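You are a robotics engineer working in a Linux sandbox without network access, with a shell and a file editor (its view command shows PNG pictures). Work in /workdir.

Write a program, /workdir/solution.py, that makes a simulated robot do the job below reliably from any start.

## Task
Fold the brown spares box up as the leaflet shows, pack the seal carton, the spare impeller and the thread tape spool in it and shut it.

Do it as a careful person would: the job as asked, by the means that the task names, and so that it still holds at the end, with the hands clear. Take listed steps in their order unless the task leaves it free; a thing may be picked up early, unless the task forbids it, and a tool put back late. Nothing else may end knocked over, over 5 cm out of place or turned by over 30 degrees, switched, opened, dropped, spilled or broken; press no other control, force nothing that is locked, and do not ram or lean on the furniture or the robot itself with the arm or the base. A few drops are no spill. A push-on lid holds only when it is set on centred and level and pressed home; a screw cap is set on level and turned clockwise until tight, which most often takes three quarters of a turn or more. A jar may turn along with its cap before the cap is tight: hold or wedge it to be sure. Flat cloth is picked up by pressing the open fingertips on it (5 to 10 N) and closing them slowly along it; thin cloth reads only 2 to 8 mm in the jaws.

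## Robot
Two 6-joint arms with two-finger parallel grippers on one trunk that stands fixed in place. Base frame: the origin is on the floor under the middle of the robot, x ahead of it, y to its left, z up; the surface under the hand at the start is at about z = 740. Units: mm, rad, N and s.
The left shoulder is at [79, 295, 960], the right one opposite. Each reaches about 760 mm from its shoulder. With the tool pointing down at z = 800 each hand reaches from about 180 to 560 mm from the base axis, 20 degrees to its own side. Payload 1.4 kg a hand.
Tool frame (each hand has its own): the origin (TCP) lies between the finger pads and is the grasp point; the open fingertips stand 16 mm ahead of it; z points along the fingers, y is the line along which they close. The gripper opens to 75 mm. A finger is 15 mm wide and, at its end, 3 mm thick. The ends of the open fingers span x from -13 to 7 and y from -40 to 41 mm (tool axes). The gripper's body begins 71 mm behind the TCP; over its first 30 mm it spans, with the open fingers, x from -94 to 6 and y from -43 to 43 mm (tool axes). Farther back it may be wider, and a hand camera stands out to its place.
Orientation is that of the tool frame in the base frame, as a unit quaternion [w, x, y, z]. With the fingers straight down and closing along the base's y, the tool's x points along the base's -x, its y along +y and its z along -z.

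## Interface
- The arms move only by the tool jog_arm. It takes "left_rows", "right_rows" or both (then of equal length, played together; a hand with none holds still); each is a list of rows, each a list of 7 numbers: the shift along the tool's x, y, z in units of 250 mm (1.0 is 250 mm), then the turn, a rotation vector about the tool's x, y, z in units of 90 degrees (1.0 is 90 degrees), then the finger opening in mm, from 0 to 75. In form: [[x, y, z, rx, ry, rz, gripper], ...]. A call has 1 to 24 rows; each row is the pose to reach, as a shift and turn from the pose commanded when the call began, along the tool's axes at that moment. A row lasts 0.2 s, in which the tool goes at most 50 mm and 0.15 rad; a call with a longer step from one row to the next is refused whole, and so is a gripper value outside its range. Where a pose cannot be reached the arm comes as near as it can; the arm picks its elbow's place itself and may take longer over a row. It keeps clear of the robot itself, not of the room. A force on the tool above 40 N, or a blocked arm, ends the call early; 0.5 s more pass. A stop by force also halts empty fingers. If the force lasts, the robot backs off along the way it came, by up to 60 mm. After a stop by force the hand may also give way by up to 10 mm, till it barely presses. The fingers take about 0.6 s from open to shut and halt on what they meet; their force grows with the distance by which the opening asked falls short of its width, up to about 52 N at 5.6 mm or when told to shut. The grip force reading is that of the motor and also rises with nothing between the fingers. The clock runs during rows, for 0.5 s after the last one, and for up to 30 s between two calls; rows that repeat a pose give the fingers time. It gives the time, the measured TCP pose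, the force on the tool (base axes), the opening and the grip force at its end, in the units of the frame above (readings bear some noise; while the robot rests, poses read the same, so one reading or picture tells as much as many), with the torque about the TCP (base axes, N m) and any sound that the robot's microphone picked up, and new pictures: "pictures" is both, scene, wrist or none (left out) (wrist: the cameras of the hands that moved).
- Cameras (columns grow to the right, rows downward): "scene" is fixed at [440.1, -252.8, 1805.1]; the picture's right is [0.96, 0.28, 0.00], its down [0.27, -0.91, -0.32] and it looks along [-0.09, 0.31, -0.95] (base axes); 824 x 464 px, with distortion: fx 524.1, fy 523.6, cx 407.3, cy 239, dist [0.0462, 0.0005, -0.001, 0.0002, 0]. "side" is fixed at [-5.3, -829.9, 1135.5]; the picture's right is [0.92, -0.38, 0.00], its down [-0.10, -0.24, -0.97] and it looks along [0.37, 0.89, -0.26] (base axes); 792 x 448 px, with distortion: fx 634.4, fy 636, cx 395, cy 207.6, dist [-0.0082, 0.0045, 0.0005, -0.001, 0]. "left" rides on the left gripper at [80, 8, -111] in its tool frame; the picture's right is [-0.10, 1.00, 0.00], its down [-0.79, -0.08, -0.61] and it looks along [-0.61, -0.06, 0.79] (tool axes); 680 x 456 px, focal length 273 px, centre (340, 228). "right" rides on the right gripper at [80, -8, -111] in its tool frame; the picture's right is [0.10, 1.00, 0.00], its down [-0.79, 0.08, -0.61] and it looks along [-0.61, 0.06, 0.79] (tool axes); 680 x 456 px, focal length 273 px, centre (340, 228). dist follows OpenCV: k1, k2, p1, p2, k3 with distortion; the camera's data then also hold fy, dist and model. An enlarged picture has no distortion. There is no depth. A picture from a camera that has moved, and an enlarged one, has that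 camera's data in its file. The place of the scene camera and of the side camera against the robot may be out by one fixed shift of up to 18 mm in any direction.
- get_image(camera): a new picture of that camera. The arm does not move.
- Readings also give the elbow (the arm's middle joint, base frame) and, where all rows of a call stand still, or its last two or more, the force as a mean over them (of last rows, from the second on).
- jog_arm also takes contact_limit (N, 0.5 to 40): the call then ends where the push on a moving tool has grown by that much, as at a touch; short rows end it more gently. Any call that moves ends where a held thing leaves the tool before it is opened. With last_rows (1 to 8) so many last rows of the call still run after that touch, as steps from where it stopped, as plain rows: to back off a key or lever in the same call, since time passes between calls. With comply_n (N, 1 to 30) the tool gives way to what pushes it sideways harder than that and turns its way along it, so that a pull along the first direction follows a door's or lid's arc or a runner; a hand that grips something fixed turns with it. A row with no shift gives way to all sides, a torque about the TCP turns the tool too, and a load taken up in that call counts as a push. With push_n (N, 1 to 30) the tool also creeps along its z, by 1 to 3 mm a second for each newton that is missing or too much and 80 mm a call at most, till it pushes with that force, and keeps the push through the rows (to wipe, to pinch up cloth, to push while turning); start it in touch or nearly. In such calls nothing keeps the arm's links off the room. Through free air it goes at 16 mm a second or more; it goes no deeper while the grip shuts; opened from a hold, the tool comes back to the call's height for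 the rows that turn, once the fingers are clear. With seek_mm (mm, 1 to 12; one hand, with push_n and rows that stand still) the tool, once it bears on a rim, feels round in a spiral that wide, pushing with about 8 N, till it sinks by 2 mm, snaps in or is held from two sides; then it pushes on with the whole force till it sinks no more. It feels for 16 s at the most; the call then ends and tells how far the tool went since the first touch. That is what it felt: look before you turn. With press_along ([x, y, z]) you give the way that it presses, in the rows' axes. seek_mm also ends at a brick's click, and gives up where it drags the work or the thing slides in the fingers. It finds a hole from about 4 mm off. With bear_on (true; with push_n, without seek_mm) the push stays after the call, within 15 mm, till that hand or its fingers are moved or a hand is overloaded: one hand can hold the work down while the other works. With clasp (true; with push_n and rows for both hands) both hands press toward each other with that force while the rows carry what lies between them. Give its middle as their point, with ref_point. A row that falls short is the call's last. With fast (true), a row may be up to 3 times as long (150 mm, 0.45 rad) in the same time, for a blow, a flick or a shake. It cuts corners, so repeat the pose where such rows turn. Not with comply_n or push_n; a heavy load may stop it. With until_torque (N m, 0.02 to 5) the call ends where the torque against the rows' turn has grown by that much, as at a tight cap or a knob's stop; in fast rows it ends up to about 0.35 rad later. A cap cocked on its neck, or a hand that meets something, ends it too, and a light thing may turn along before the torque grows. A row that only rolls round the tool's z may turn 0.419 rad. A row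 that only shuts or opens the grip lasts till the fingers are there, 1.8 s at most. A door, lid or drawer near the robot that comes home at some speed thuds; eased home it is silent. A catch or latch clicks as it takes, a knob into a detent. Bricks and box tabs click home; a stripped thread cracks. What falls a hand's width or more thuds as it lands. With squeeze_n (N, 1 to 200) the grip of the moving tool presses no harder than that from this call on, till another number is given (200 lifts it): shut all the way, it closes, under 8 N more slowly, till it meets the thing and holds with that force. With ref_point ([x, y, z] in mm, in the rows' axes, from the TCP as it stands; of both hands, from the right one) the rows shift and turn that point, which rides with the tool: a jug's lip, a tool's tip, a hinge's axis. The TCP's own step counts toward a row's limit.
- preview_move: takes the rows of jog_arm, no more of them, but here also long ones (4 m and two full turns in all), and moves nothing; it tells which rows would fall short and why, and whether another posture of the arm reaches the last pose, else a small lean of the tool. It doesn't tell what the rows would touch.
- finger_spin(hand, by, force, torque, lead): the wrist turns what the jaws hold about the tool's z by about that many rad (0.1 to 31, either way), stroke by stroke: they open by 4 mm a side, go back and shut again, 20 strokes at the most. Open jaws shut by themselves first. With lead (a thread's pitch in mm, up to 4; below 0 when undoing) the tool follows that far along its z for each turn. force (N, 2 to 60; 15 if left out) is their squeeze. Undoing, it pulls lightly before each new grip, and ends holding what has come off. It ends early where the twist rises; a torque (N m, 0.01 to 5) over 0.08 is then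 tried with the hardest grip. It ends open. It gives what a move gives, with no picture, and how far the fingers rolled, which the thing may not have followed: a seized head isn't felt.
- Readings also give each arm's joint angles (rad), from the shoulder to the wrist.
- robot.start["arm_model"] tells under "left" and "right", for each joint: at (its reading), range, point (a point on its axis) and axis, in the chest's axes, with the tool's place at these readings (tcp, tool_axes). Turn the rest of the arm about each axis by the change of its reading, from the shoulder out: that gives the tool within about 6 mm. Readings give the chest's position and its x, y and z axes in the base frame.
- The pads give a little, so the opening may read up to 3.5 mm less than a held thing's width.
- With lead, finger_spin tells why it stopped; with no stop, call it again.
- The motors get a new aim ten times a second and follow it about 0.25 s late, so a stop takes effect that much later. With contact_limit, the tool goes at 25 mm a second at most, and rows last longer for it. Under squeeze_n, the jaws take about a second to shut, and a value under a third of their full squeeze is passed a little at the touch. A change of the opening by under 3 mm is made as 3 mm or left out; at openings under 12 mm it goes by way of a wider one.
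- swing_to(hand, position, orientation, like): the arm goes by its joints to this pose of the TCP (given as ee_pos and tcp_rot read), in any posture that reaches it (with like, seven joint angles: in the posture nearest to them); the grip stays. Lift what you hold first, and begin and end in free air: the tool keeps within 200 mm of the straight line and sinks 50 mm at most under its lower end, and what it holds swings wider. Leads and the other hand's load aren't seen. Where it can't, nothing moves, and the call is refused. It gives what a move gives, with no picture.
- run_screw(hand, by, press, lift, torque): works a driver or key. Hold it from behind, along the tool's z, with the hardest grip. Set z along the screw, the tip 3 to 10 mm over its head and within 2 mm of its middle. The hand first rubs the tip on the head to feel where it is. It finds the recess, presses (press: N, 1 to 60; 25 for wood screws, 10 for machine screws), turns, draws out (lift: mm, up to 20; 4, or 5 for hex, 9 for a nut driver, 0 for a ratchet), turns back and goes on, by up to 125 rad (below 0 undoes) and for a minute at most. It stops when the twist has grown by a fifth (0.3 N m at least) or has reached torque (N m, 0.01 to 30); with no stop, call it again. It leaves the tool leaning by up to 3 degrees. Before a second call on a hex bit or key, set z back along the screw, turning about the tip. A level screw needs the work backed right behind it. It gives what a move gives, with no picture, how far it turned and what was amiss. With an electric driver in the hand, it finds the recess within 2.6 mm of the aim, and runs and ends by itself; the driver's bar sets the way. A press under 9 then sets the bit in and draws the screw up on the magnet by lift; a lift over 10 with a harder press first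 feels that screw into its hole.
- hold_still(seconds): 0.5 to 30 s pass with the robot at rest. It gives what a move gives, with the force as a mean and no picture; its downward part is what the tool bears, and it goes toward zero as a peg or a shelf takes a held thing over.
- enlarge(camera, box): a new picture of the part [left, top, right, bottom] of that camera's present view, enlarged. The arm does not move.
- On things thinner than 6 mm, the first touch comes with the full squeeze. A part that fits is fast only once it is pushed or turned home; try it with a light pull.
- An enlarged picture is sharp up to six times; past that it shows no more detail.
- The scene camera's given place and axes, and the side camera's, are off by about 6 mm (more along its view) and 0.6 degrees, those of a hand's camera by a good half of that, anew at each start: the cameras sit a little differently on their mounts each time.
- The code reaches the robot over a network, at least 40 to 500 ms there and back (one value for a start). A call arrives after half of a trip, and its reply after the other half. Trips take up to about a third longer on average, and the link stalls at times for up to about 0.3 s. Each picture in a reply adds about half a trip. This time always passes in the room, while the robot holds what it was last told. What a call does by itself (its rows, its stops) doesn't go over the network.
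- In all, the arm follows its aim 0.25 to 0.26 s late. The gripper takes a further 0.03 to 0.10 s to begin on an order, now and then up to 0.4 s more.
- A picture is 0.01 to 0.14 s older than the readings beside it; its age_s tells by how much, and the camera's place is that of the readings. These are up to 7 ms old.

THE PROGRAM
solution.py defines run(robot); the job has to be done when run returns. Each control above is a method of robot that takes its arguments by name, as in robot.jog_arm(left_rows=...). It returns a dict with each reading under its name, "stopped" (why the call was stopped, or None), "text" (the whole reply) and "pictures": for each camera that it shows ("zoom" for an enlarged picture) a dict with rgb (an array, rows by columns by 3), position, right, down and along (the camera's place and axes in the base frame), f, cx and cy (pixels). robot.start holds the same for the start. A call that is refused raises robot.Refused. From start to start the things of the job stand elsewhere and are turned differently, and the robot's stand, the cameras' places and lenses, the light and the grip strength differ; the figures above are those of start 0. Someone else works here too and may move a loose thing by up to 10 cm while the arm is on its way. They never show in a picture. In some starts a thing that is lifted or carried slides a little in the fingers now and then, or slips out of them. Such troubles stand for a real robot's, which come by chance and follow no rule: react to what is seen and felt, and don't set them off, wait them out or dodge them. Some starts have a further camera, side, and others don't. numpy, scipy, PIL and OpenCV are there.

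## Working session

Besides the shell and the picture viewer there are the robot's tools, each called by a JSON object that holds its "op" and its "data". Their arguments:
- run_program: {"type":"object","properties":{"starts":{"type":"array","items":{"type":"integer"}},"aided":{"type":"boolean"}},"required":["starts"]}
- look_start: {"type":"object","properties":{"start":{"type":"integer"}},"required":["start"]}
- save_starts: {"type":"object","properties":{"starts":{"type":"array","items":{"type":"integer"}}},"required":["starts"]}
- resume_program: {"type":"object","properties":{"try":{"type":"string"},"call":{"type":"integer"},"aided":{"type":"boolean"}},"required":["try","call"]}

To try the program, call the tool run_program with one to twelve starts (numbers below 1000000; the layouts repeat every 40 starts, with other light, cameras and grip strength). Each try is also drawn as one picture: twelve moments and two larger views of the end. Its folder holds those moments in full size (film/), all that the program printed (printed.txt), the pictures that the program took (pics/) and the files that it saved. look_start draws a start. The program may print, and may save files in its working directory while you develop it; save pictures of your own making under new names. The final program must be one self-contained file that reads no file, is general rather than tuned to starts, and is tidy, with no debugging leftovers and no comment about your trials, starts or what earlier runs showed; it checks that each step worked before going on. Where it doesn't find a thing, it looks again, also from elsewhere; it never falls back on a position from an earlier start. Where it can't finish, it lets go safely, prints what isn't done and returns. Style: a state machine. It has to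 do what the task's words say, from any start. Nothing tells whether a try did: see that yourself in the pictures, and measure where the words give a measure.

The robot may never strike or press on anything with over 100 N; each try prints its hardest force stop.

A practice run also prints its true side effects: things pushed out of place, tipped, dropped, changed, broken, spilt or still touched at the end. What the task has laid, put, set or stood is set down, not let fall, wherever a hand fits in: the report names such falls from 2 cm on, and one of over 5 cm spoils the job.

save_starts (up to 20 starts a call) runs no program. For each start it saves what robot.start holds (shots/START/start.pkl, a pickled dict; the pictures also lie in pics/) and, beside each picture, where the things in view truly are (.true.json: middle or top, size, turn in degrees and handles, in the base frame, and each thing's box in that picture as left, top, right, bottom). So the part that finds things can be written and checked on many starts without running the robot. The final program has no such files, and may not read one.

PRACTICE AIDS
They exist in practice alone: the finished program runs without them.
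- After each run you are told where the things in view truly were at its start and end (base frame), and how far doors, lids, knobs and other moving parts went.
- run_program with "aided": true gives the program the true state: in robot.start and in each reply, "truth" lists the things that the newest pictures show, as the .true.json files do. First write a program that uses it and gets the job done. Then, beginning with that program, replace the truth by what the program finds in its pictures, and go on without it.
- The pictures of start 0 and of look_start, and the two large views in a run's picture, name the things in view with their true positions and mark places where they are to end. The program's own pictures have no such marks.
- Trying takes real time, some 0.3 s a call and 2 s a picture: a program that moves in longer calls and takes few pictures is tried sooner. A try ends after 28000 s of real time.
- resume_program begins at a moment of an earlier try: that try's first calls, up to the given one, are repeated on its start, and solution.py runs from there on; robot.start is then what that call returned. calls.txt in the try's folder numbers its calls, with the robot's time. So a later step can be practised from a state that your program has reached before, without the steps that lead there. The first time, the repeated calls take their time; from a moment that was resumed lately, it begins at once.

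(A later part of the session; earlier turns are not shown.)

```bash
cd /workdir; ls; wc -l *.py
```

```text
__pycache__
a.log
b.log
boxm.py
cal1.py
cal2.py
cal3.py
core.py
dev.py
dry.py
exp_ears.py
fold.py
fr.py
geo.py
gp.py
jd.py
job.py
kin.py
lib0.py
lib1.py
lib2.py
m.png
mont.py
pics
reach.py
rect.py
relook.py
runs
scan.py
scan2.py
scan3.py
shots
solution.py
start0
state
summ.py
sv.py
t1.py
t2.py
t3.py
t4.py
t5.py
t6.py
t7.py
t8.py
t9.py
t_ekf.py
t_look.py
tips.py
top.py
top2.py
vis.py
    45 boxm.py
    13 cal1.py
    34 cal2.py
    18 cal3.py
   769 core.py
    85 dev.py
    27 dry.py
    13 exp_ears.py
   143 fold.py
    19 fr.py
    21 geo.py
    20 gp.py
    15 jd.py
   781 job.py
    40 kin.py
   109 lib0.py
    47 lib1.py
    45 lib2.py
    10 mont.py
    14 reach.py
    20 rect.py
     5 relook.py
    18 scan.py
    14 scan2.py
    24 scan3.py
    18 solution.py
    13 summ.py
    31 sv.py
    14 t1.py
    17 t2.py
    22 t3.py
    15 t4.py
    13 t5.py
    15 t6.py
    18 t7.py
     9 t8.py
     7 t9.py
    12 t_ekf.py
    13 t_look.py
    22 tips.py
    11 top.py
    12 top2.py
   103 vis.py
  2714 total
```

```bash
cd /workdir; cat core.py
```

```text
import re
from contextlib import suppress
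from itertools import product

import cv2
import numpy as np
from scipy.ndimage import map_coordinates
from scipy.spatial import cKDTree
from scipy.spatial.transform import Rotation

HANDS = ('left', 'right')
BENCH = 740.0
X, Y, Z = np.eye(3)
rad, deg = np.radians, np.degrees


class Trouble(Exception):
    """A step did not go as planned."""


# ---------------------------------------------------------------- geometry

def unit(v):
    return np.asarray(v, float) / np.linalg.norm(v)


def turn(axis, angle):
    """Rotation about a unit axis by an angle in radians."""
    x, y, z = axis
    c, s = np.cos(angle), np.sin(angle)
    k = 1 - c
    return np.array([[c + x * x * k, x * y * k - z * s, x * z * k + y * s],
                     [y * x * k + z * s, c + y * y * k, y * z * k - x * s],
                     [z * x * k - y * s, z * y * k + x * s, c + z * z * k]])


def exp_rot(v):
    angle = np.linalg.norm(v)
    return turn(v / angle, angle) if angle > 1e-12 else np.eye(3)


def log_rot(R):
    return cv2.Rodrigues(R)[0].ravel() if np.trace(R) < 2.999 else np.array(
        [R[2, 1] - R[1, 2], R[0, 2] - R[2, 0], R[1, 0] - R[0, 1]]) / 2


def from_quat(q):
    return Rotation.from_quat([*q[1:], q[0]]).as_matrix()


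def upright(camera_side, lean=0.0):
    """Fingers down, the hand camera toward camera_side, the hand leaning that way by lean degrees."""
    x = unit(camera_side)
    return turn(np.cross(Z, x), rad(lean)) @ np.array([x, np.cross(x, Z), -Z]).T


def fill(outline, step):
    """Points that cover a polygon and its edges."""
    P = np.array(outline, 'f4')
    grid = np.mgrid[P[:, 0].min():P[:, 0].max():step, P[:, 1].min():P[:, 1].max():step].reshape(2, -1).T
    inside = [p for p in grid if cv2.pointPolygonTest(P, (float(p[0]), float(p[1])), False) > 0]
    rim = [a + (b - a) * t for a, b in zip(P, np.roll(P, -1, 0))
           for t in np.linspace(0, 1, int(np.linalg.norm(b - a) / step) + 2)[1:]]
    return np.array(inside + rim, float)


def shell(low, high, step=10):
    """Points on the faces of a cuboid."""
    axes = [np.linspace(a, b, int((b - a) / step) + 2) for a, b in zip(low, high)]
    grid = np.stack(np.meshgrid(*axes), -1).reshape(-1, 3)
    return grid[((grid == low) | (grid == high)).any(1)]


# ---------------------------------------------------------------- the box
# Box frame: u to the right, v toward the lid, w up from the bench under the middle of the base.

def both_halves(half):
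    return half + [(-u, v) for u, v in half[::-1]]


def flipped(outline, su, sv=1):
    return [(su * u, sv * v) for u, v in outline]


SIDE = [(86.5, -63), (141.2, -63), (141.2, 63), (86.5, 63)]
EAR = [(89.5, 63), (139, 63), (139, 103), (129, 122.5), (89.5, 122.5)]
WING = [(82, 127.5), (92, 129.8), (99.2, 134.8), (110.3, 146.7), (128, 178.3), (128, 218.4), (82, 236.4)]
PANELS = {  # name: parent, a point of the crease, direction away from the crease, outline when flat
    'base': (None, None, None, both_halves([(86.5, -66.5), (86.5, 66.5)])),
    'R': ('base', (86.5, 0), (1, 0), SIDE),
    'L': ('base', (-86.5, 0), (-1, 0), flipped(SIDE, -1)),
    'RB': ('R', (115, 63), (0, 1), EAR),
    'RF': ('R', (115, -63), (0, -1), flipped(EAR, 1, -1)),
    'LB': ('L', (-115, 63), (0, 1), flipped(EAR, -1)),
    'LF': ('L', (-115, -63), (0, -1), flipped(EAR, -1, -1)),
    'F': ('base', (0, -66.5), (0, -1), both_halves([(86.5, -66.5), (86.5, -121.5)])),
    'T': ('F', (0, -121.5), (0, -1), both_halves([(84, -121.5), (82, -128.4)])),
    'I': ('T', (0, -128.4), (0, -1),
          both_halves([(82.5, -128.4), (80, -181), (66, -181), (66, -184), (29, -184), (29, -181)])),
    'B': ('base', (0, 66.5), (0, 1), both_halves([(86, 66.5), (86, 121.6)])),
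    'lid': ('B', (0, 121.6), (0, 1), both_halves([(82, 121.6), (82, 244.5)])),
    'flap': ('lid', (0, 244.5), (0, 1), both_halves([(75.8, 244.5), (64.3, 290.6)])),
    'RW': ('lid', (82, 198), (1, 0), WING),
    'LW': ('lid', (-82, 198), (-1, 0), flipped(WING, -1)),
}
NAMES = list(PANELS)
CARD = 3.0


def panel_poses(angles):
    """Rotation and shift of every panel in the box frame for crease angles in degrees."""
    poses = {'base': (np.eye(3), np.zeros(3))}
    for name in NAMES[1:]:
        parent, point, out, _ = PANELS[name]
        R = turn((out[1], -out[0], 0), rad(angles.get(name, 0)))
        point = np.array([*point, CARD / 2])
        R0, t0 = poses[parent]
        poses[name] = R0 @ R, R0 @ (point - R @ point) + t0
    return poses


def rim_samples(outline, step=5):
    """Points along an outline with their outward normals."""
    P = np.array(outline, float)
    Q = np.roll(P, -1, 0)
    sense = np.sign(np.sum(P[:, 0] * Q[:, 1] - P[:, 1] * Q[:, 0]))
    rows = []
    for a, b in zip(P, Q):
        length = np.linalg.norm(b - a)
        d = (b - a) / length
        if length > 6:
            rows += [[*(a + d * t), sense * d[1], -sense * d[0]]
                     for t in np.linspace(3, length - 3, int(length / step) + 1)]
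    return rows


def panel_map():
    """Which panel covers each millimetre of the flat blank."""
    labels = np.zeros((600, 600), 'u1')
    for i, name in enumerate(NAMES):
        cv2.fillPoly(labels, [np.round((np.array(PANELS[name][3]) + 300) * 8).astype('i4')], i + 1, shift=3)
    return labels


RIM = np.array([[i, *row] for i, name in enumerate(NAMES) for row in rim_samples(PANELS[name][3])])
FACES = {name: np.insert(fill(PANELS[name][3], 5), 2, CARD / 2, axis=1) for name in NAMES}
LABELS = panel_map()


def panel_points(angles, names=NAMES):
    return np.vstack([FACES[name] @ R.T + t for name, (R, t) in panel_poses(angles).items() if name in names])


def first_hit(poses, eye, rays):
    """Index of the first panel that each ray meets, or -1; all in the box frame."""
    depth, which = np.full(len(rays), np.inf), np.full(len(rays), -1)
    for i, (R, t) in enumerate(poses.values()):
        e, d = R.T @ (eye - t), rays @ R
        ends = np.clip((np.array([[0], [CARD]]) - e[2]) / (d[:, 2] + 1e-12), 0, 6)
        s = np.linspace(*ends, 7)
        cell = np.clip(e[:2] + s[..., None] * d[:, :2] + 300.5, 0, 599).astype(int)
        s = np.where((LABELS[cell[..., 1], cell[..., 0]] == i + 1) & (ends[0] != ends[1]), s, np.inf).min(0)
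        which[s < depth], depth = i, np.minimum(s, depth)
    return which


# ---------------------------------------------------------------- the arms

TIP = 16.0                                                    # the fingertips ahead of the TCP
STIFFNESS = np.array([80, 80, 80, 10, 10, 10.])               # N m / rad
FRICTION = np.array([4.3, 10.4, 7.9, 7.4, 7, 6.7]) * 1e-3     # rad that a moving joint trails
BACKLASH = np.array([2.5, 0.8, 0, 0, 0, 0]) * 1e-3            # rad that a link trails its motor
FLEX = np.array([1.2, 1.8, 0.8, 4, 4, 4]) * 1e-3              # rad / N m between motor and link
JOINTS = [0, 1, 3, 4, 5, 6]
LINKS = (34, 36, 30, 38)                                      # radii of the links from the wrist to the upper arm
KEPT_CLEAR = (34, 46, 54, 60)                                 # and what the robot keeps clear round them

FINGER = fill([(6, 16), (-5, 16), (-47, -27), (-67, -39), (-95, -47), (-95, -54), (6, -54)], 6)
FINGER_THICKNESS = np.interp(-FINGER[:, 1], [-16, 10, 53], [2, 7, 23])
HAND_BODY = np.vstack([
    shell([-95, -42, -85], [8, 42, -54], 14), shell([75, -22, -133], [103, 22, -103], 14),
    shell([-20, -8, -128], [75, 8, -114], 16),
    [(-43 + 30 * np.cos(a), 30 * np.sin(a), z) for a in np.arange(0, 6.2, .52) for z in range(-150, -84, 16)]])
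BALL = np.array([[np.sqrt(1 - z * z) * np.cos(2.4 * i), np.sqrt(1 - z * z) * np.sin(2.4 * i), z]
                 for i, z in enumerate(np.linspace(-.96, .96, 24))])


def other(hand):
    return HANDS[hand == 'left']


def hand_points(gap):
    """The hand's surface in the tool frame."""
    fingers = [np.c_[FINGER[:, 0], side * (gap / 2 + k * FINGER_THICKNESS), FINGER[:, 1]]
               for side in (-1, 1) for k in (0, 1)]
    return np.vstack(fingers + [HAND_BODY])


def trunk_distance(points):
    """How far points lie from the robot's trunk and its shelf."""
    x, z = points[..., 0], points[..., 2]
    return np.minimum(np.hypot(np.maximum(x - 150, 0), np.maximum(np.abs(z - 842) - 23, 0)), np.where(z < 820, x - 70, 99))


class Chain:
    """Kinematics of one arm."""

    def __init__(self, start, hand):
        model, chest = start['arm_model'][hand], np.array(start['chest position'])
        self.q0 = np.array(model['at'])[JOINTS]
        self.low, self.high = np.array(model['range'])[JOINTS].T
        self.points = np.array(model['point'])[JOINTS] + chest
        self.axes = [unit(a) for a in np.array(model['axis'])[JOINTS]]
        self.p0 = np.array(model['tcp']) + chest
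        self.R0 = Rotation.from_matrix(np.array(model['tool_axes']).T).as_matrix()
        p, _, points, axes = self.links(np.array([0, 0, 0, 0, np.pi / 2, 0]))      # the arm stretched straight up
        self.foot, self.sign = points[0], np.sign(axes[0, 2])
        self.shoulder, self.upper, self.fore = np.diff(points[:4, 2] + 1j * points[:4, 0])
        self.wrist_length = points[4, 2] - points[3, 2]
        self.hand_length = np.array([p[0] - points[5, 0], 0, p[2] + TIP - points[4, 2]])

    def links(self, q):
        """The TCP's place and orientation, and the joints' places and axes."""
        R, t, points, axes = np.eye(3), np.zeros(3), [], []
        for point, axis, angle in zip(self.points, self.axes, q - self.q0):
            points.append(R @ point + t)
            axes.append(R @ axis)
            R = R @ turn(axis, angle)
            t = points[-1] - R @ point
        return R @ self.p0 + t, R @ self.R0, np.array(points), np.array(axes)

    def tip(self, q):
        p, R = self.links(q)[:2]
        return p + TIP * R[:, 2], R

    def inverse(self, tip, R, offsets=0):
        """Joint angles that put the fingertips there, and how far they stay from their limits; takes stacks, too."""
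        x, z = R[..., 0], R[..., 2]
        wrist = tip - R @ self.hand_length - self.foot
        heading = np.arctan2(wrist[..., 1], wrist[..., 0])
        ahead = np.stack([np.cos(heading), np.sin(heading), 0 * heading], -1)
        normal = np.cross(Z, ahead)
        pitch = np.arctan2((z * ahead).sum(-1), z[..., 2]) % (2 * np.pi)
        fifth = np.cross(normal, z)
        roll = np.arctan2((x * np.cross(z, fifth)).sum(-1), (x * fifth).sum(-1))
        end = wrist[..., 2] + 1j * (wrist * ahead).sum(-1) - self.shoulder - self.wrist_length * np.exp(1j * pitch)
        upper, fore = abs(self.upper), abs(self.fore)
        cosine = (abs(end) ** 2 - upper ** 2 - fore ** 2) / (2 * upper * fore)
        elbow = np.arccos(np.clip(cosine, -1, 1)) - np.angle(self.fore / self.upper)
        lift = np.angle(end / (self.upper + self.fore * np.exp(1j * elbow)))
        side = np.arcsin(np.clip((z * normal).sum(-1), -1, 1))
        q = np.stack([self.sign * heading, lift, elbow, pitch - lift - elbow,
                      np.pi / 2 - self.sign * side, self.sign * roll], -1)
        room = np.minimum(q - offsets - self.low, self.high - q + offsets) * [1.5, 1.5, 1.5, 1.5, 1.5, 2.5]
        return q, np.minimum(room.min(-1), 2 * (0.995 - abs(cosine)))

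    def solve(self, tip, R, margin=0.0):
        q, room = self.inverse(tip, R)
        return q if room > margin else None

    def torques(self, q, force, at):
        """Joint torques of gravity, and those that make the point `at` push with `force`."""
        p, R, points, axes = self.links(q)
        centres = np.vstack([(points[1:5] + points[2:6]) / 2, p + R @ [-30, 0, -100]])
        weights = 9.81 * np.array([1.4, 1.0, .45, .4, .9])
        gravity = [0] + [-np.cross(axes[j], weights[j - 1:] @ (centres[j - 1:] - points[j]))[2] for j in range(1, 6)]
        return np.array(gravity) / 1000, np.cross(axes, at - points) @ force / 1000

    def surface(self, q, gap, radii=LINKS[:3]):
        """Points on the hand and on the links behind it."""
        p, R, points, _ = self.links(q)
        out = [hand_points(gap) @ R.T + p]
        for a, b, radius in zip(points[::-1], points[-2::-1], radii):
            out += [a + (b - a) * t + radius * BALL for t in np.linspace(0, 1, int(np.linalg.norm(b - a) / 30) + 2)]
        return np.vstack(out)


class Arm:
    """What one arm was last told and what it reads."""

    def __init__(self, start, hand):
        self.hand, self.chain = hand, Chain(start, hand)
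        self.sense = np.zeros(6)        # the way in which each joint last moved
        self.trim = np.zeros(6)         # what it was found to stay short of its command, beyond its friction
        self.read(start)
        self.rest()

    def read(self, reply):
        self.q = np.array(reply[self.hand + '_joint angles'])[JOINTS]
        self.pose = np.array(reply[self.hand + '_ee_pos']), from_quat(reply[self.hand + '_tcp_rot'])
        self.gap = reply[self.hand + '_finger_gap']
        self.squeeze = reply[self.hand + '_gripper_force']
        self.felt = np.array(reply[self.hand + '_wrist_force'])
        self.moment = np.array(reply[self.hand + '_moment'])

    def rest(self):
        """The command is about the pose that was read, as at the start and after a stop."""
        self.command, self.exact, self.grip = self.pose, False, self.gap
        self.aim, self.force = None, np.zeros(3)

    def bend(self, q, force, at):
        """What the links turn beyond their motors, and what the motors give way to the force."""
        gravity, load = self.chain.torques(q, force, at)
        return FLEX * (gravity - [0, 8, -5, -1, 0, 0] - load) - BACKLASH * self.sense, load / STIFFNESS


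# ---------------------------------------------------------------- pictures

class View:
    """One picture with its camera's data."""

    def __init__(self, picture, camera):
        self.camera, self.rgb = camera, picture['rgb']
        axes = np.array([picture['right'], picture['down'], picture['along']], float)
        self.axes, self.place = Rotation.from_matrix(axes).as_matrix(), np.array(picture['position'], float)
        self.focal = np.array([picture['f'], picture.get('fy', picture['f'])])
        self.centre = np.array([picture['cx'], picture['cy']]) - 0.5
        self.lens = picture.get('dist')
        smooth = cv2.GaussianBlur(self.rgb.astype('f4'), (0, 0), 0.8)
        self.brown = smooth[..., 0] - smooth[..., 2]
        tint = np.log(smooth + 6)
        self.red, self.light, self.blue = tint[..., 0] - tint[..., 1], tint[..., 1], tint[..., 2] - tint[..., 1]
        self.card = np.where(self.red < .45, np.clip((self.red - self.blue - .26) / .08, -1, 1), -1)
        self.hidden = np.zeros(self.rgb.shape[:2], 'u1')

    def pixels(self, points, place, axes):
        d = (points - place) @ axes.T
        ab = d[..., :2] / np.maximum(d[..., 2:], 1)
        if self.lens is not None:
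            k, r2, a, b = self.lens, (ab ** 2).sum(-1, keepdims=True), ab[..., :1], ab[..., 1:]
            ab = ab * (1 + k[0] * r2 + k[1] * r2 * r2) + np.concatenate(
< truncated lines 332-505 >
...s @ Rb.T @ axes[2]
        across *= (np.sign((across * (out + face * up)).sum(1)) * np.maximum(depth / view.focal[0], .6)
                   / (np.linalg.norm(across, axis=1) + 1e-9))[:, None]
        pixels, beside = (view.pixels((eye + r) @ Rb.T + tb, place, axes) for r in (rays, rays + across))
        along = view.pixels((eye + rays + np.cross(out, up)) @ Rb.T + tb, place, axes) - pixels
        normals = along[:, ::-1] * [1, -1] / (np.linalg.norm(along, axis=1, keepdims=True) + 1e-9)
        normals *= np.sign((normals * (beside - pixels)).sum(1))[:, None]
        keep = (depth > 30) & (np.linalg.norm(along, axis=1) * depth > .3 * view.focal[0]) & (pixels > 6).all(1) & (pixels < np.array(view.hidden.shape[::-1]) - 7).all(1)
        keep[keep] = view.hidden[tuple(pixels[keep].astype(int).T[::-1])] == 0
        for k, wanted in ((-2, panel), (2.5, -1), (5, -1)):
            keep[keep] = first_hit(poses, eye, (rays + k * across)[keep]) == np.broadcast_to(wanted, keep.shape)[keep]
        return panel[keep], points[keep], pixels[keep], normals[keep]

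    def see_box(self, view):
        """Fits the card's outline to a picture; gives the share of the outline that was found."""
        parts = [self.MOUNT[view.camera], self.BOX]
        if view.camera in HANDS:
            parts += [self.OFFSET[view.camera], self.PLAY[view.camera]]
        entries = [i for s in parts for i in range(s.start, s.stop)] + list(self.CREASE.values())
        x, widest, loose = self.x, None, self.P + np.diag(self.SLACK ** 2)
        for reach in (40, 25, 14, 8, 5, 3, 3):
            panel, points, pixels, normals = self.silhouette(view, x)
            if len(panel) < 15:
                return 0
            J = self.jacobian(lambda y: (self.rim_pixels(view, y, panel, points) * normals).sum(1), x, entries)[1]
            widest = widest or max(8, 3 * np.sqrt(np.percentile((J @ loose * J).sum(1), 90)))
            reach = int(min(reach, widest))
            shift, sharp = view.seek(pixels, normals, reach)
            found = sharp > max(5, .3 * np.percentile(sharp, 70))
            noise, seen, guess = max(reach / 5, .6), shift + J @ (x - self.x), x - self.x
            for width in (4, 2, 1, 1, 1):
                weights = found / (1 + ((seen - J @ guess) / (noise * width)) ** 2) ** 2 / (6 * noise ** 2)
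                guess = self.posterior(J, weights, loose) @ J.T @ (weights * seen)
            x = self.x + guess
        good = found & (np.abs(seen - J @ guess) < 2)
        view.fit = panel, pixels, good
        if good.sum() < 25 or good.mean() < .68:
            return 0
        P = self.posterior(J, weights, self.P + np.diag((self.SLACK / 12) ** 2))
        self.x, self.P = self.x + P @ J.T @ (weights * seen), (P + P.T) / 2
        return good.mean()

    def find_box(self, view, shift, angle):
        """Searches a picture for the box within a shift and an angle of where it was, then fits its outline."""
        (Rb, tb), (place, axes), poses = self.box(), self.camera(view), panel_poses(self.angles())
        eye, ground = Rb.T @ (place - tb), np.insert(np.moveaxis(np.mgrid[-220:221:11., -260:361:11.], 0, -1), 2, 0, -1)
        covered = (first_hit(poses, eye, ground.reshape(-1, 3) - eye) >= 0).reshape(ground.shape[:2])
        outside = ground[(cv2.dilate(covered.astype('u1'), np.ones((3, 3))) > 0) & ~covered]
        inside = panel_points(self.angles())
        best, _ = view.match(view.card, inside[::len(inside) // 170], outside, self.x[self.BOX], (shift, shift, rad(angle)), (14, 3), place, axes)
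        before = self.x.copy(), self.P.copy()
        self.renew(self.BOX, best, [8, 8, rad(2.5)])
        found = self.see_box(view)
        if not found:
            self.x, self.P = before
        return found

    def explain(self, view, guesses=({},)):
        """Takes that guess of crease angles with which the box best suits a picture; searches for the box if need be."""
        before, best = (self.x, self.P), (0, self.x, self.P)
        for search, guess in product((False, True), guesses):
            if best[0] > (.86 if search else .94):
                break
            self.x, self.P = before[0].copy(), before[1].copy()
            self.expect(**guess)
            found = self.find_box(view, 112, 38) if search else self.see_box(view)
            if found > best[0] + .02:
                best = found, self.x, self.P
        _, self.x, self.P = best
        return best[0]


# ---------------------------------------------------------------- moving and looking

class Rig:
    """Both arms, moved in true coordinates, and the cameras."""

    def __init__(self, robot):
        self.robot, self.belief = robot, Belief()
        self.arms = {hand: Arm(robot.start, hand) for hand in HANDS}
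        self.reply = robot.start
        self.obstacles, self.clicks = {}, 0

    def take(self, reply):
        self.reply = reply
        self.clicks += reply['text'].partition('heard:')[2].count('click')
        for arm in self.arms.values():
            arm.read(reply)

    def joints(self, hand):
        """The true joint angles."""
        arm = self.arms[hand]
        return arm.q + self.belief.offsets(hand) + arm.bend(arm.q, arm.force, arm.pose[0])[0]

    def tip(self, hand):
        return self.arms[hand].chain.tip(self.joints(hand))

    def aim(self, hand):
        """The true joint angles that the arm was last sent to."""
        arm = self.arms[hand]
        return self.joints(hand) if arm.aim is None else arm.aim + self.belief.offsets(hand)

    def view(self, picture, camera):
        view = View(picture, camera)
        if camera in HANDS:
            arm = self.arms[camera]
            view.chain, view.q = arm.chain, self.joints(camera) - self.belief.offsets(camera)
            view.mount, view.mount_axes = arm.pose[1].T @ (view.place - arm.pose[0]), view.axes @ arm.pose[1]
            eye = view.mount + self.belief.x[Belief.MOUNT[camera]][:3], view.mount_axes
            finger = np.array([(6, 0, 16), (6, 3, 16), (-5, 0, 16), (-47, 0, -27), (-95, 0, -47), (8, 11, -15),
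                               (9, 26, -53), (9, 0, -58), (-95, 26, -54), (9, 24, -66)]) + arm.gap / 2 * Y
            for points in (finger, finger * [1, -1, 1], shell([-95, -45, -100], [10, 45, -54], 200)):
                view.hide_hull(points, *eye)
        for hand, arm in self.arms.items():
            if hand != camera:
                view.hide(arm.chain.surface(self.joints(hand), arm.gap, LINKS), *self.belief.camera(view), 14)
        return view

    def look(self, hand, guesses=({},)):
        """Updates the belief from a hand's camera."""
        view = self.view(self.robot.get_image(camera=hand)['pictures'][hand], hand)
        if self.arms[hand].gap > 74:
            self.belief.see_fingers(view)
        self.belief.renew(Belief.PLAY[hand], 0, [.002, .003, .003, .004, .004, .004])
        self.last_view = view
        return self.belief.explain(view, guesses)

    def overview(self):
        return self.view(self.robot.get_image(camera='scene')['pictures']['scene'], 'scene')

    def row(self, hand, q, grip, force, at):
        """The command that brings the links to q while the point `at` pushes with `force`."""
        arm = self.arms[hand]
        aim = q - self.belief.offsets(hand)
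        if arm.aim is not None:
            arm.sense = np.clip(arm.sense + (aim - arm.aim) / .003, -1, 1)
        arm.aim, arm.force, arm.grip = aim, force, grip
        beyond, give = arm.bend(q, force, at)
        return (*arm.chain.links(aim - beyond + give + FRICTION * arm.sense + arm.trim)[:2], grip)

    def line(self, hand, tip=None, R=None, grip=None, force=None, step=20, rows=1, point=(0, 0, 0)):
        """Rows along a straight line; what is left out stays. `point` is the one that pushes, from the tips in the tool's axes."""
        arm, q = self.arms[hand], self.aim(hand)
        (tip0, R0), grip0, force0 = arm.chain.tip(q), arm.grip, arm.force
        shift = np.zeros(3) if tip is None else tip - tip0
        spin = np.zeros(3) if R is None else log_rot(R @ R0.T)
        more = np.zeros(3) if force is None else force - force0
        wider = 0 if grip is None else grip - grip0
        count = int(np.ceil(max(rows, np.linalg.norm(shift) / step, np.linalg.norm(spin) / .09, np.linalg.norm(more) / 4)))
        out = []
        for s in np.arange(1, count + 1) / count:
            t, Rs = tip0 + s * shift, exp_rot(s * spin) @ R0
            q = arm.chain.solve(t, Rs)
            if q is None:
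                raise Trouble(f'the {hand} hand cannot reach {t.round()}')
            out.append(self.row(hand, q, grip0 + s * wider, force0 + s * more, t + Rs @ point))
        return out

    def play(self, hand, rows, **options):
        """Sends rows to an arm, in steps and calls that are not too long."""
        arm, steps = self.arms[hand], []
        for (p0, R0, *_), (p, R, grip) in zip([arm.command] + rows, rows):
            spin = log_rot(R @ R0.T)
            count = int(max(np.linalg.norm(p - p0) / 45, np.linalg.norm(spin) / .135)) + 1
            steps += [(p0 + s * (p - p0), exp_rot(s * spin) @ R0, grip) for s in np.arange(1, count + 1) / count]
        while steps:
            (p0, R0), part = arm.command, steps[:24]
            self.take(self.robot.jog_arm(**options, **{hand + '_rows': [
                [*map(float, R0.T @ (p - p0) / 250), *map(float, log_rot(R0.T @ R) / rad(90)), float(np.clip(grip, 0, 75))]
                for p, R, grip in part]}))
            arm.command, steps = part[-1][:2], steps[24:]
            stop = self.reply['stopped'] or ('out of reach' if 'out of reach' in self.reply['text'] else '')
            if not stop:
                continue
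            second = self.arms[other(hand)]     # a stop sets the commands of both arms to their poses
            wanted, arm.command, second.command = second.command, arm.pose, second.pose
            arm.exact = second.exact = False
            if 'left the tool' not in stop:     # which is also said of card that shifts between the fingers
                arm.rest()
                second.rest()
                raise Trouble(f'a move was stopped: {stop}')
            if second.force.any():
                self.play(second.hand, [(*wanted, second.grip)] * 2)
            row = re.search(r'row (\d+)', stop)
            steps = part[min(int(row.group(1)) if row else 24, len(part) - 1):] + steps

    def move(self, hand, *legs, **options):
        """Plays straight legs, each a dict of line()'s arguments."""
        self.play(hand, [row for leg in legs for row in self.line(hand, **leg)], **options)

    def make_exact(self, hand):
        """Rows count from the last command, which a stop leaves in doubt; a swing on the spot sets it anew."""
        arm = self.arms[hand]
        place, R = arm.command
        with suppress(self.robot.Refused):
            self.take(self.robot.swing_to(hand=hand, position=place.tolist(), like=self.reply[hand + '_joint angles'],
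                                          orientation=np.roll(Rotation.from_matrix(R).as_quat(), 1).tolist()))
            arm.exact = not self.reply['stopped']

    def settle(self, hand, tolerance=1.0):
        """Makes up for the joints' friction until a hand in free air is where it was sent."""
        arm, q = self.arms[hand], self.aim(hand)
        tip, _ = arm.chain.tip(q)
        _, _, points, axes = arm.chain.links(q)
        levers = np.linalg.norm(np.cross(axes, tip - points), axis=1)
        for _ in range(6):
            if np.linalg.norm(self.tip(hand)[0] - tip) < tolerance:
                break
            error = q - self.joints(hand)
            error[np.abs(error) * levers < .35 * tolerance] = 0
            sense = np.where(error, np.sign(error), arm.sense)
            arm.trim = np.clip(arm.trim + error - .15 * FRICTION * (sense - arm.sense), -.025, .025)
            arm.sense = sense
            self.play(hand, [self.row(hand, q, arm.grip, arm.force, tip)] * 2)

    def surroundings(self, hand):
        """Trees of all that a hand has to keep clear of: the things, and the other arm."""
        arm, (R, t) = self.arms[other(hand)], self.belief.box()
        return (cKDTree(np.vstack([panel_points(self.belief.angles()) @ R.T + t, *self.obstacles.values()])),
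                cKDTree(arm.chain.surface(self.aim(other(hand)), arm.gap, KEPT_CLEAR)))

    def clearance(self, hand, q, gap, trees, bench=True):
        points, wider = (self.arms[hand].chain.surface(q, gap, radii) for radii in (LINKS[:3], KEPT_CLEAR))
        room = [tree.query(p, distance_upper_bound=40)[0].min() for tree, p in zip(trees, (points, wider))]
        return min(*room, trunk_distance(points).min(), points[:, 2].min() - BENCH if bench else 40, 40)

    def travel(self, hand, tip, R, grip):
        """Takes a hand through free air to a pose."""
        arm = self.arms[hand]
        if not arm.exact:
            self.make_exact(hand)
        start, goal = self.aim(hand), arm.chain.solve(tip, R)
        if goal is None:
            raise Trouble(f'the {hand} hand cannot reach {tip.round()}')
        trees, gap, arm.trim = self.surroundings(hand), max(grip, arm.grip), np.zeros(6)
        ends = [(arm.chain.tip(q)[0], self.clearance(hand, q, gap, trees)) for q in (start, goal)]

        def steps(a, b, size):
            return np.linspace(a, b, int(np.abs(b - a).max() / size) + 2)[1:]

        def free(a, b, margin):
            for q in steps(a, b, .05):
                here = arm.chain.tip(q)[0]
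                wanted = min([margin] + [room - 2 + margin / 150 * np.linalg.norm(here - end) for end, room in ends])
                if self.clearance(hand, q, gap, trees) < wanted:
                    return False
            return True

        def raised(q, by):
            t, Rq = arm.chain.tip(q)
            for way in (Z, unit(Z - Rq[:, 2]), -Rq[:, 2]):
                up = arm.chain.solve(t + by * way, Rq)
                if up is not None:
                    return up
            return q - by / 400 * np.array([0, 1, 0, 0, 0, 0])

        routes = [[]] + [[raised(start, a), raised(goal, b)] for a, b in ((40, 40), (90, 40), (40, 90), (100, 100), (170, 170))]
        random = np.random.default_rng(0)
        routes += [[r[0], raised((r[0] + r[1]) / 2, 60) + random.normal(0, .25, 6), r[1]] for r in routes[1:] * 8]
        for margin, via in [(25, via) for via in routes[:14]] + [(margin, via) for margin in (16, 9) for via in routes]:
            route = [start] + [np.clip(q, arm.chain.low + .03, arm.chain.high - .03) for q in via] + [goal]
            if all(free(a, b, margin) for a, b in zip(route, route[1:])):
                path = [q for a, b in zip(route, route[1:]) for q in steps(a, b, .055)]
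                return self.play(hand, [self.row(hand, q, grip, np.zeros(3), tip) for q in path + [goal]], squeeze_n=200)
        raise Trouble(f'the {hand} hand finds no free way to {tip.round()}')
```

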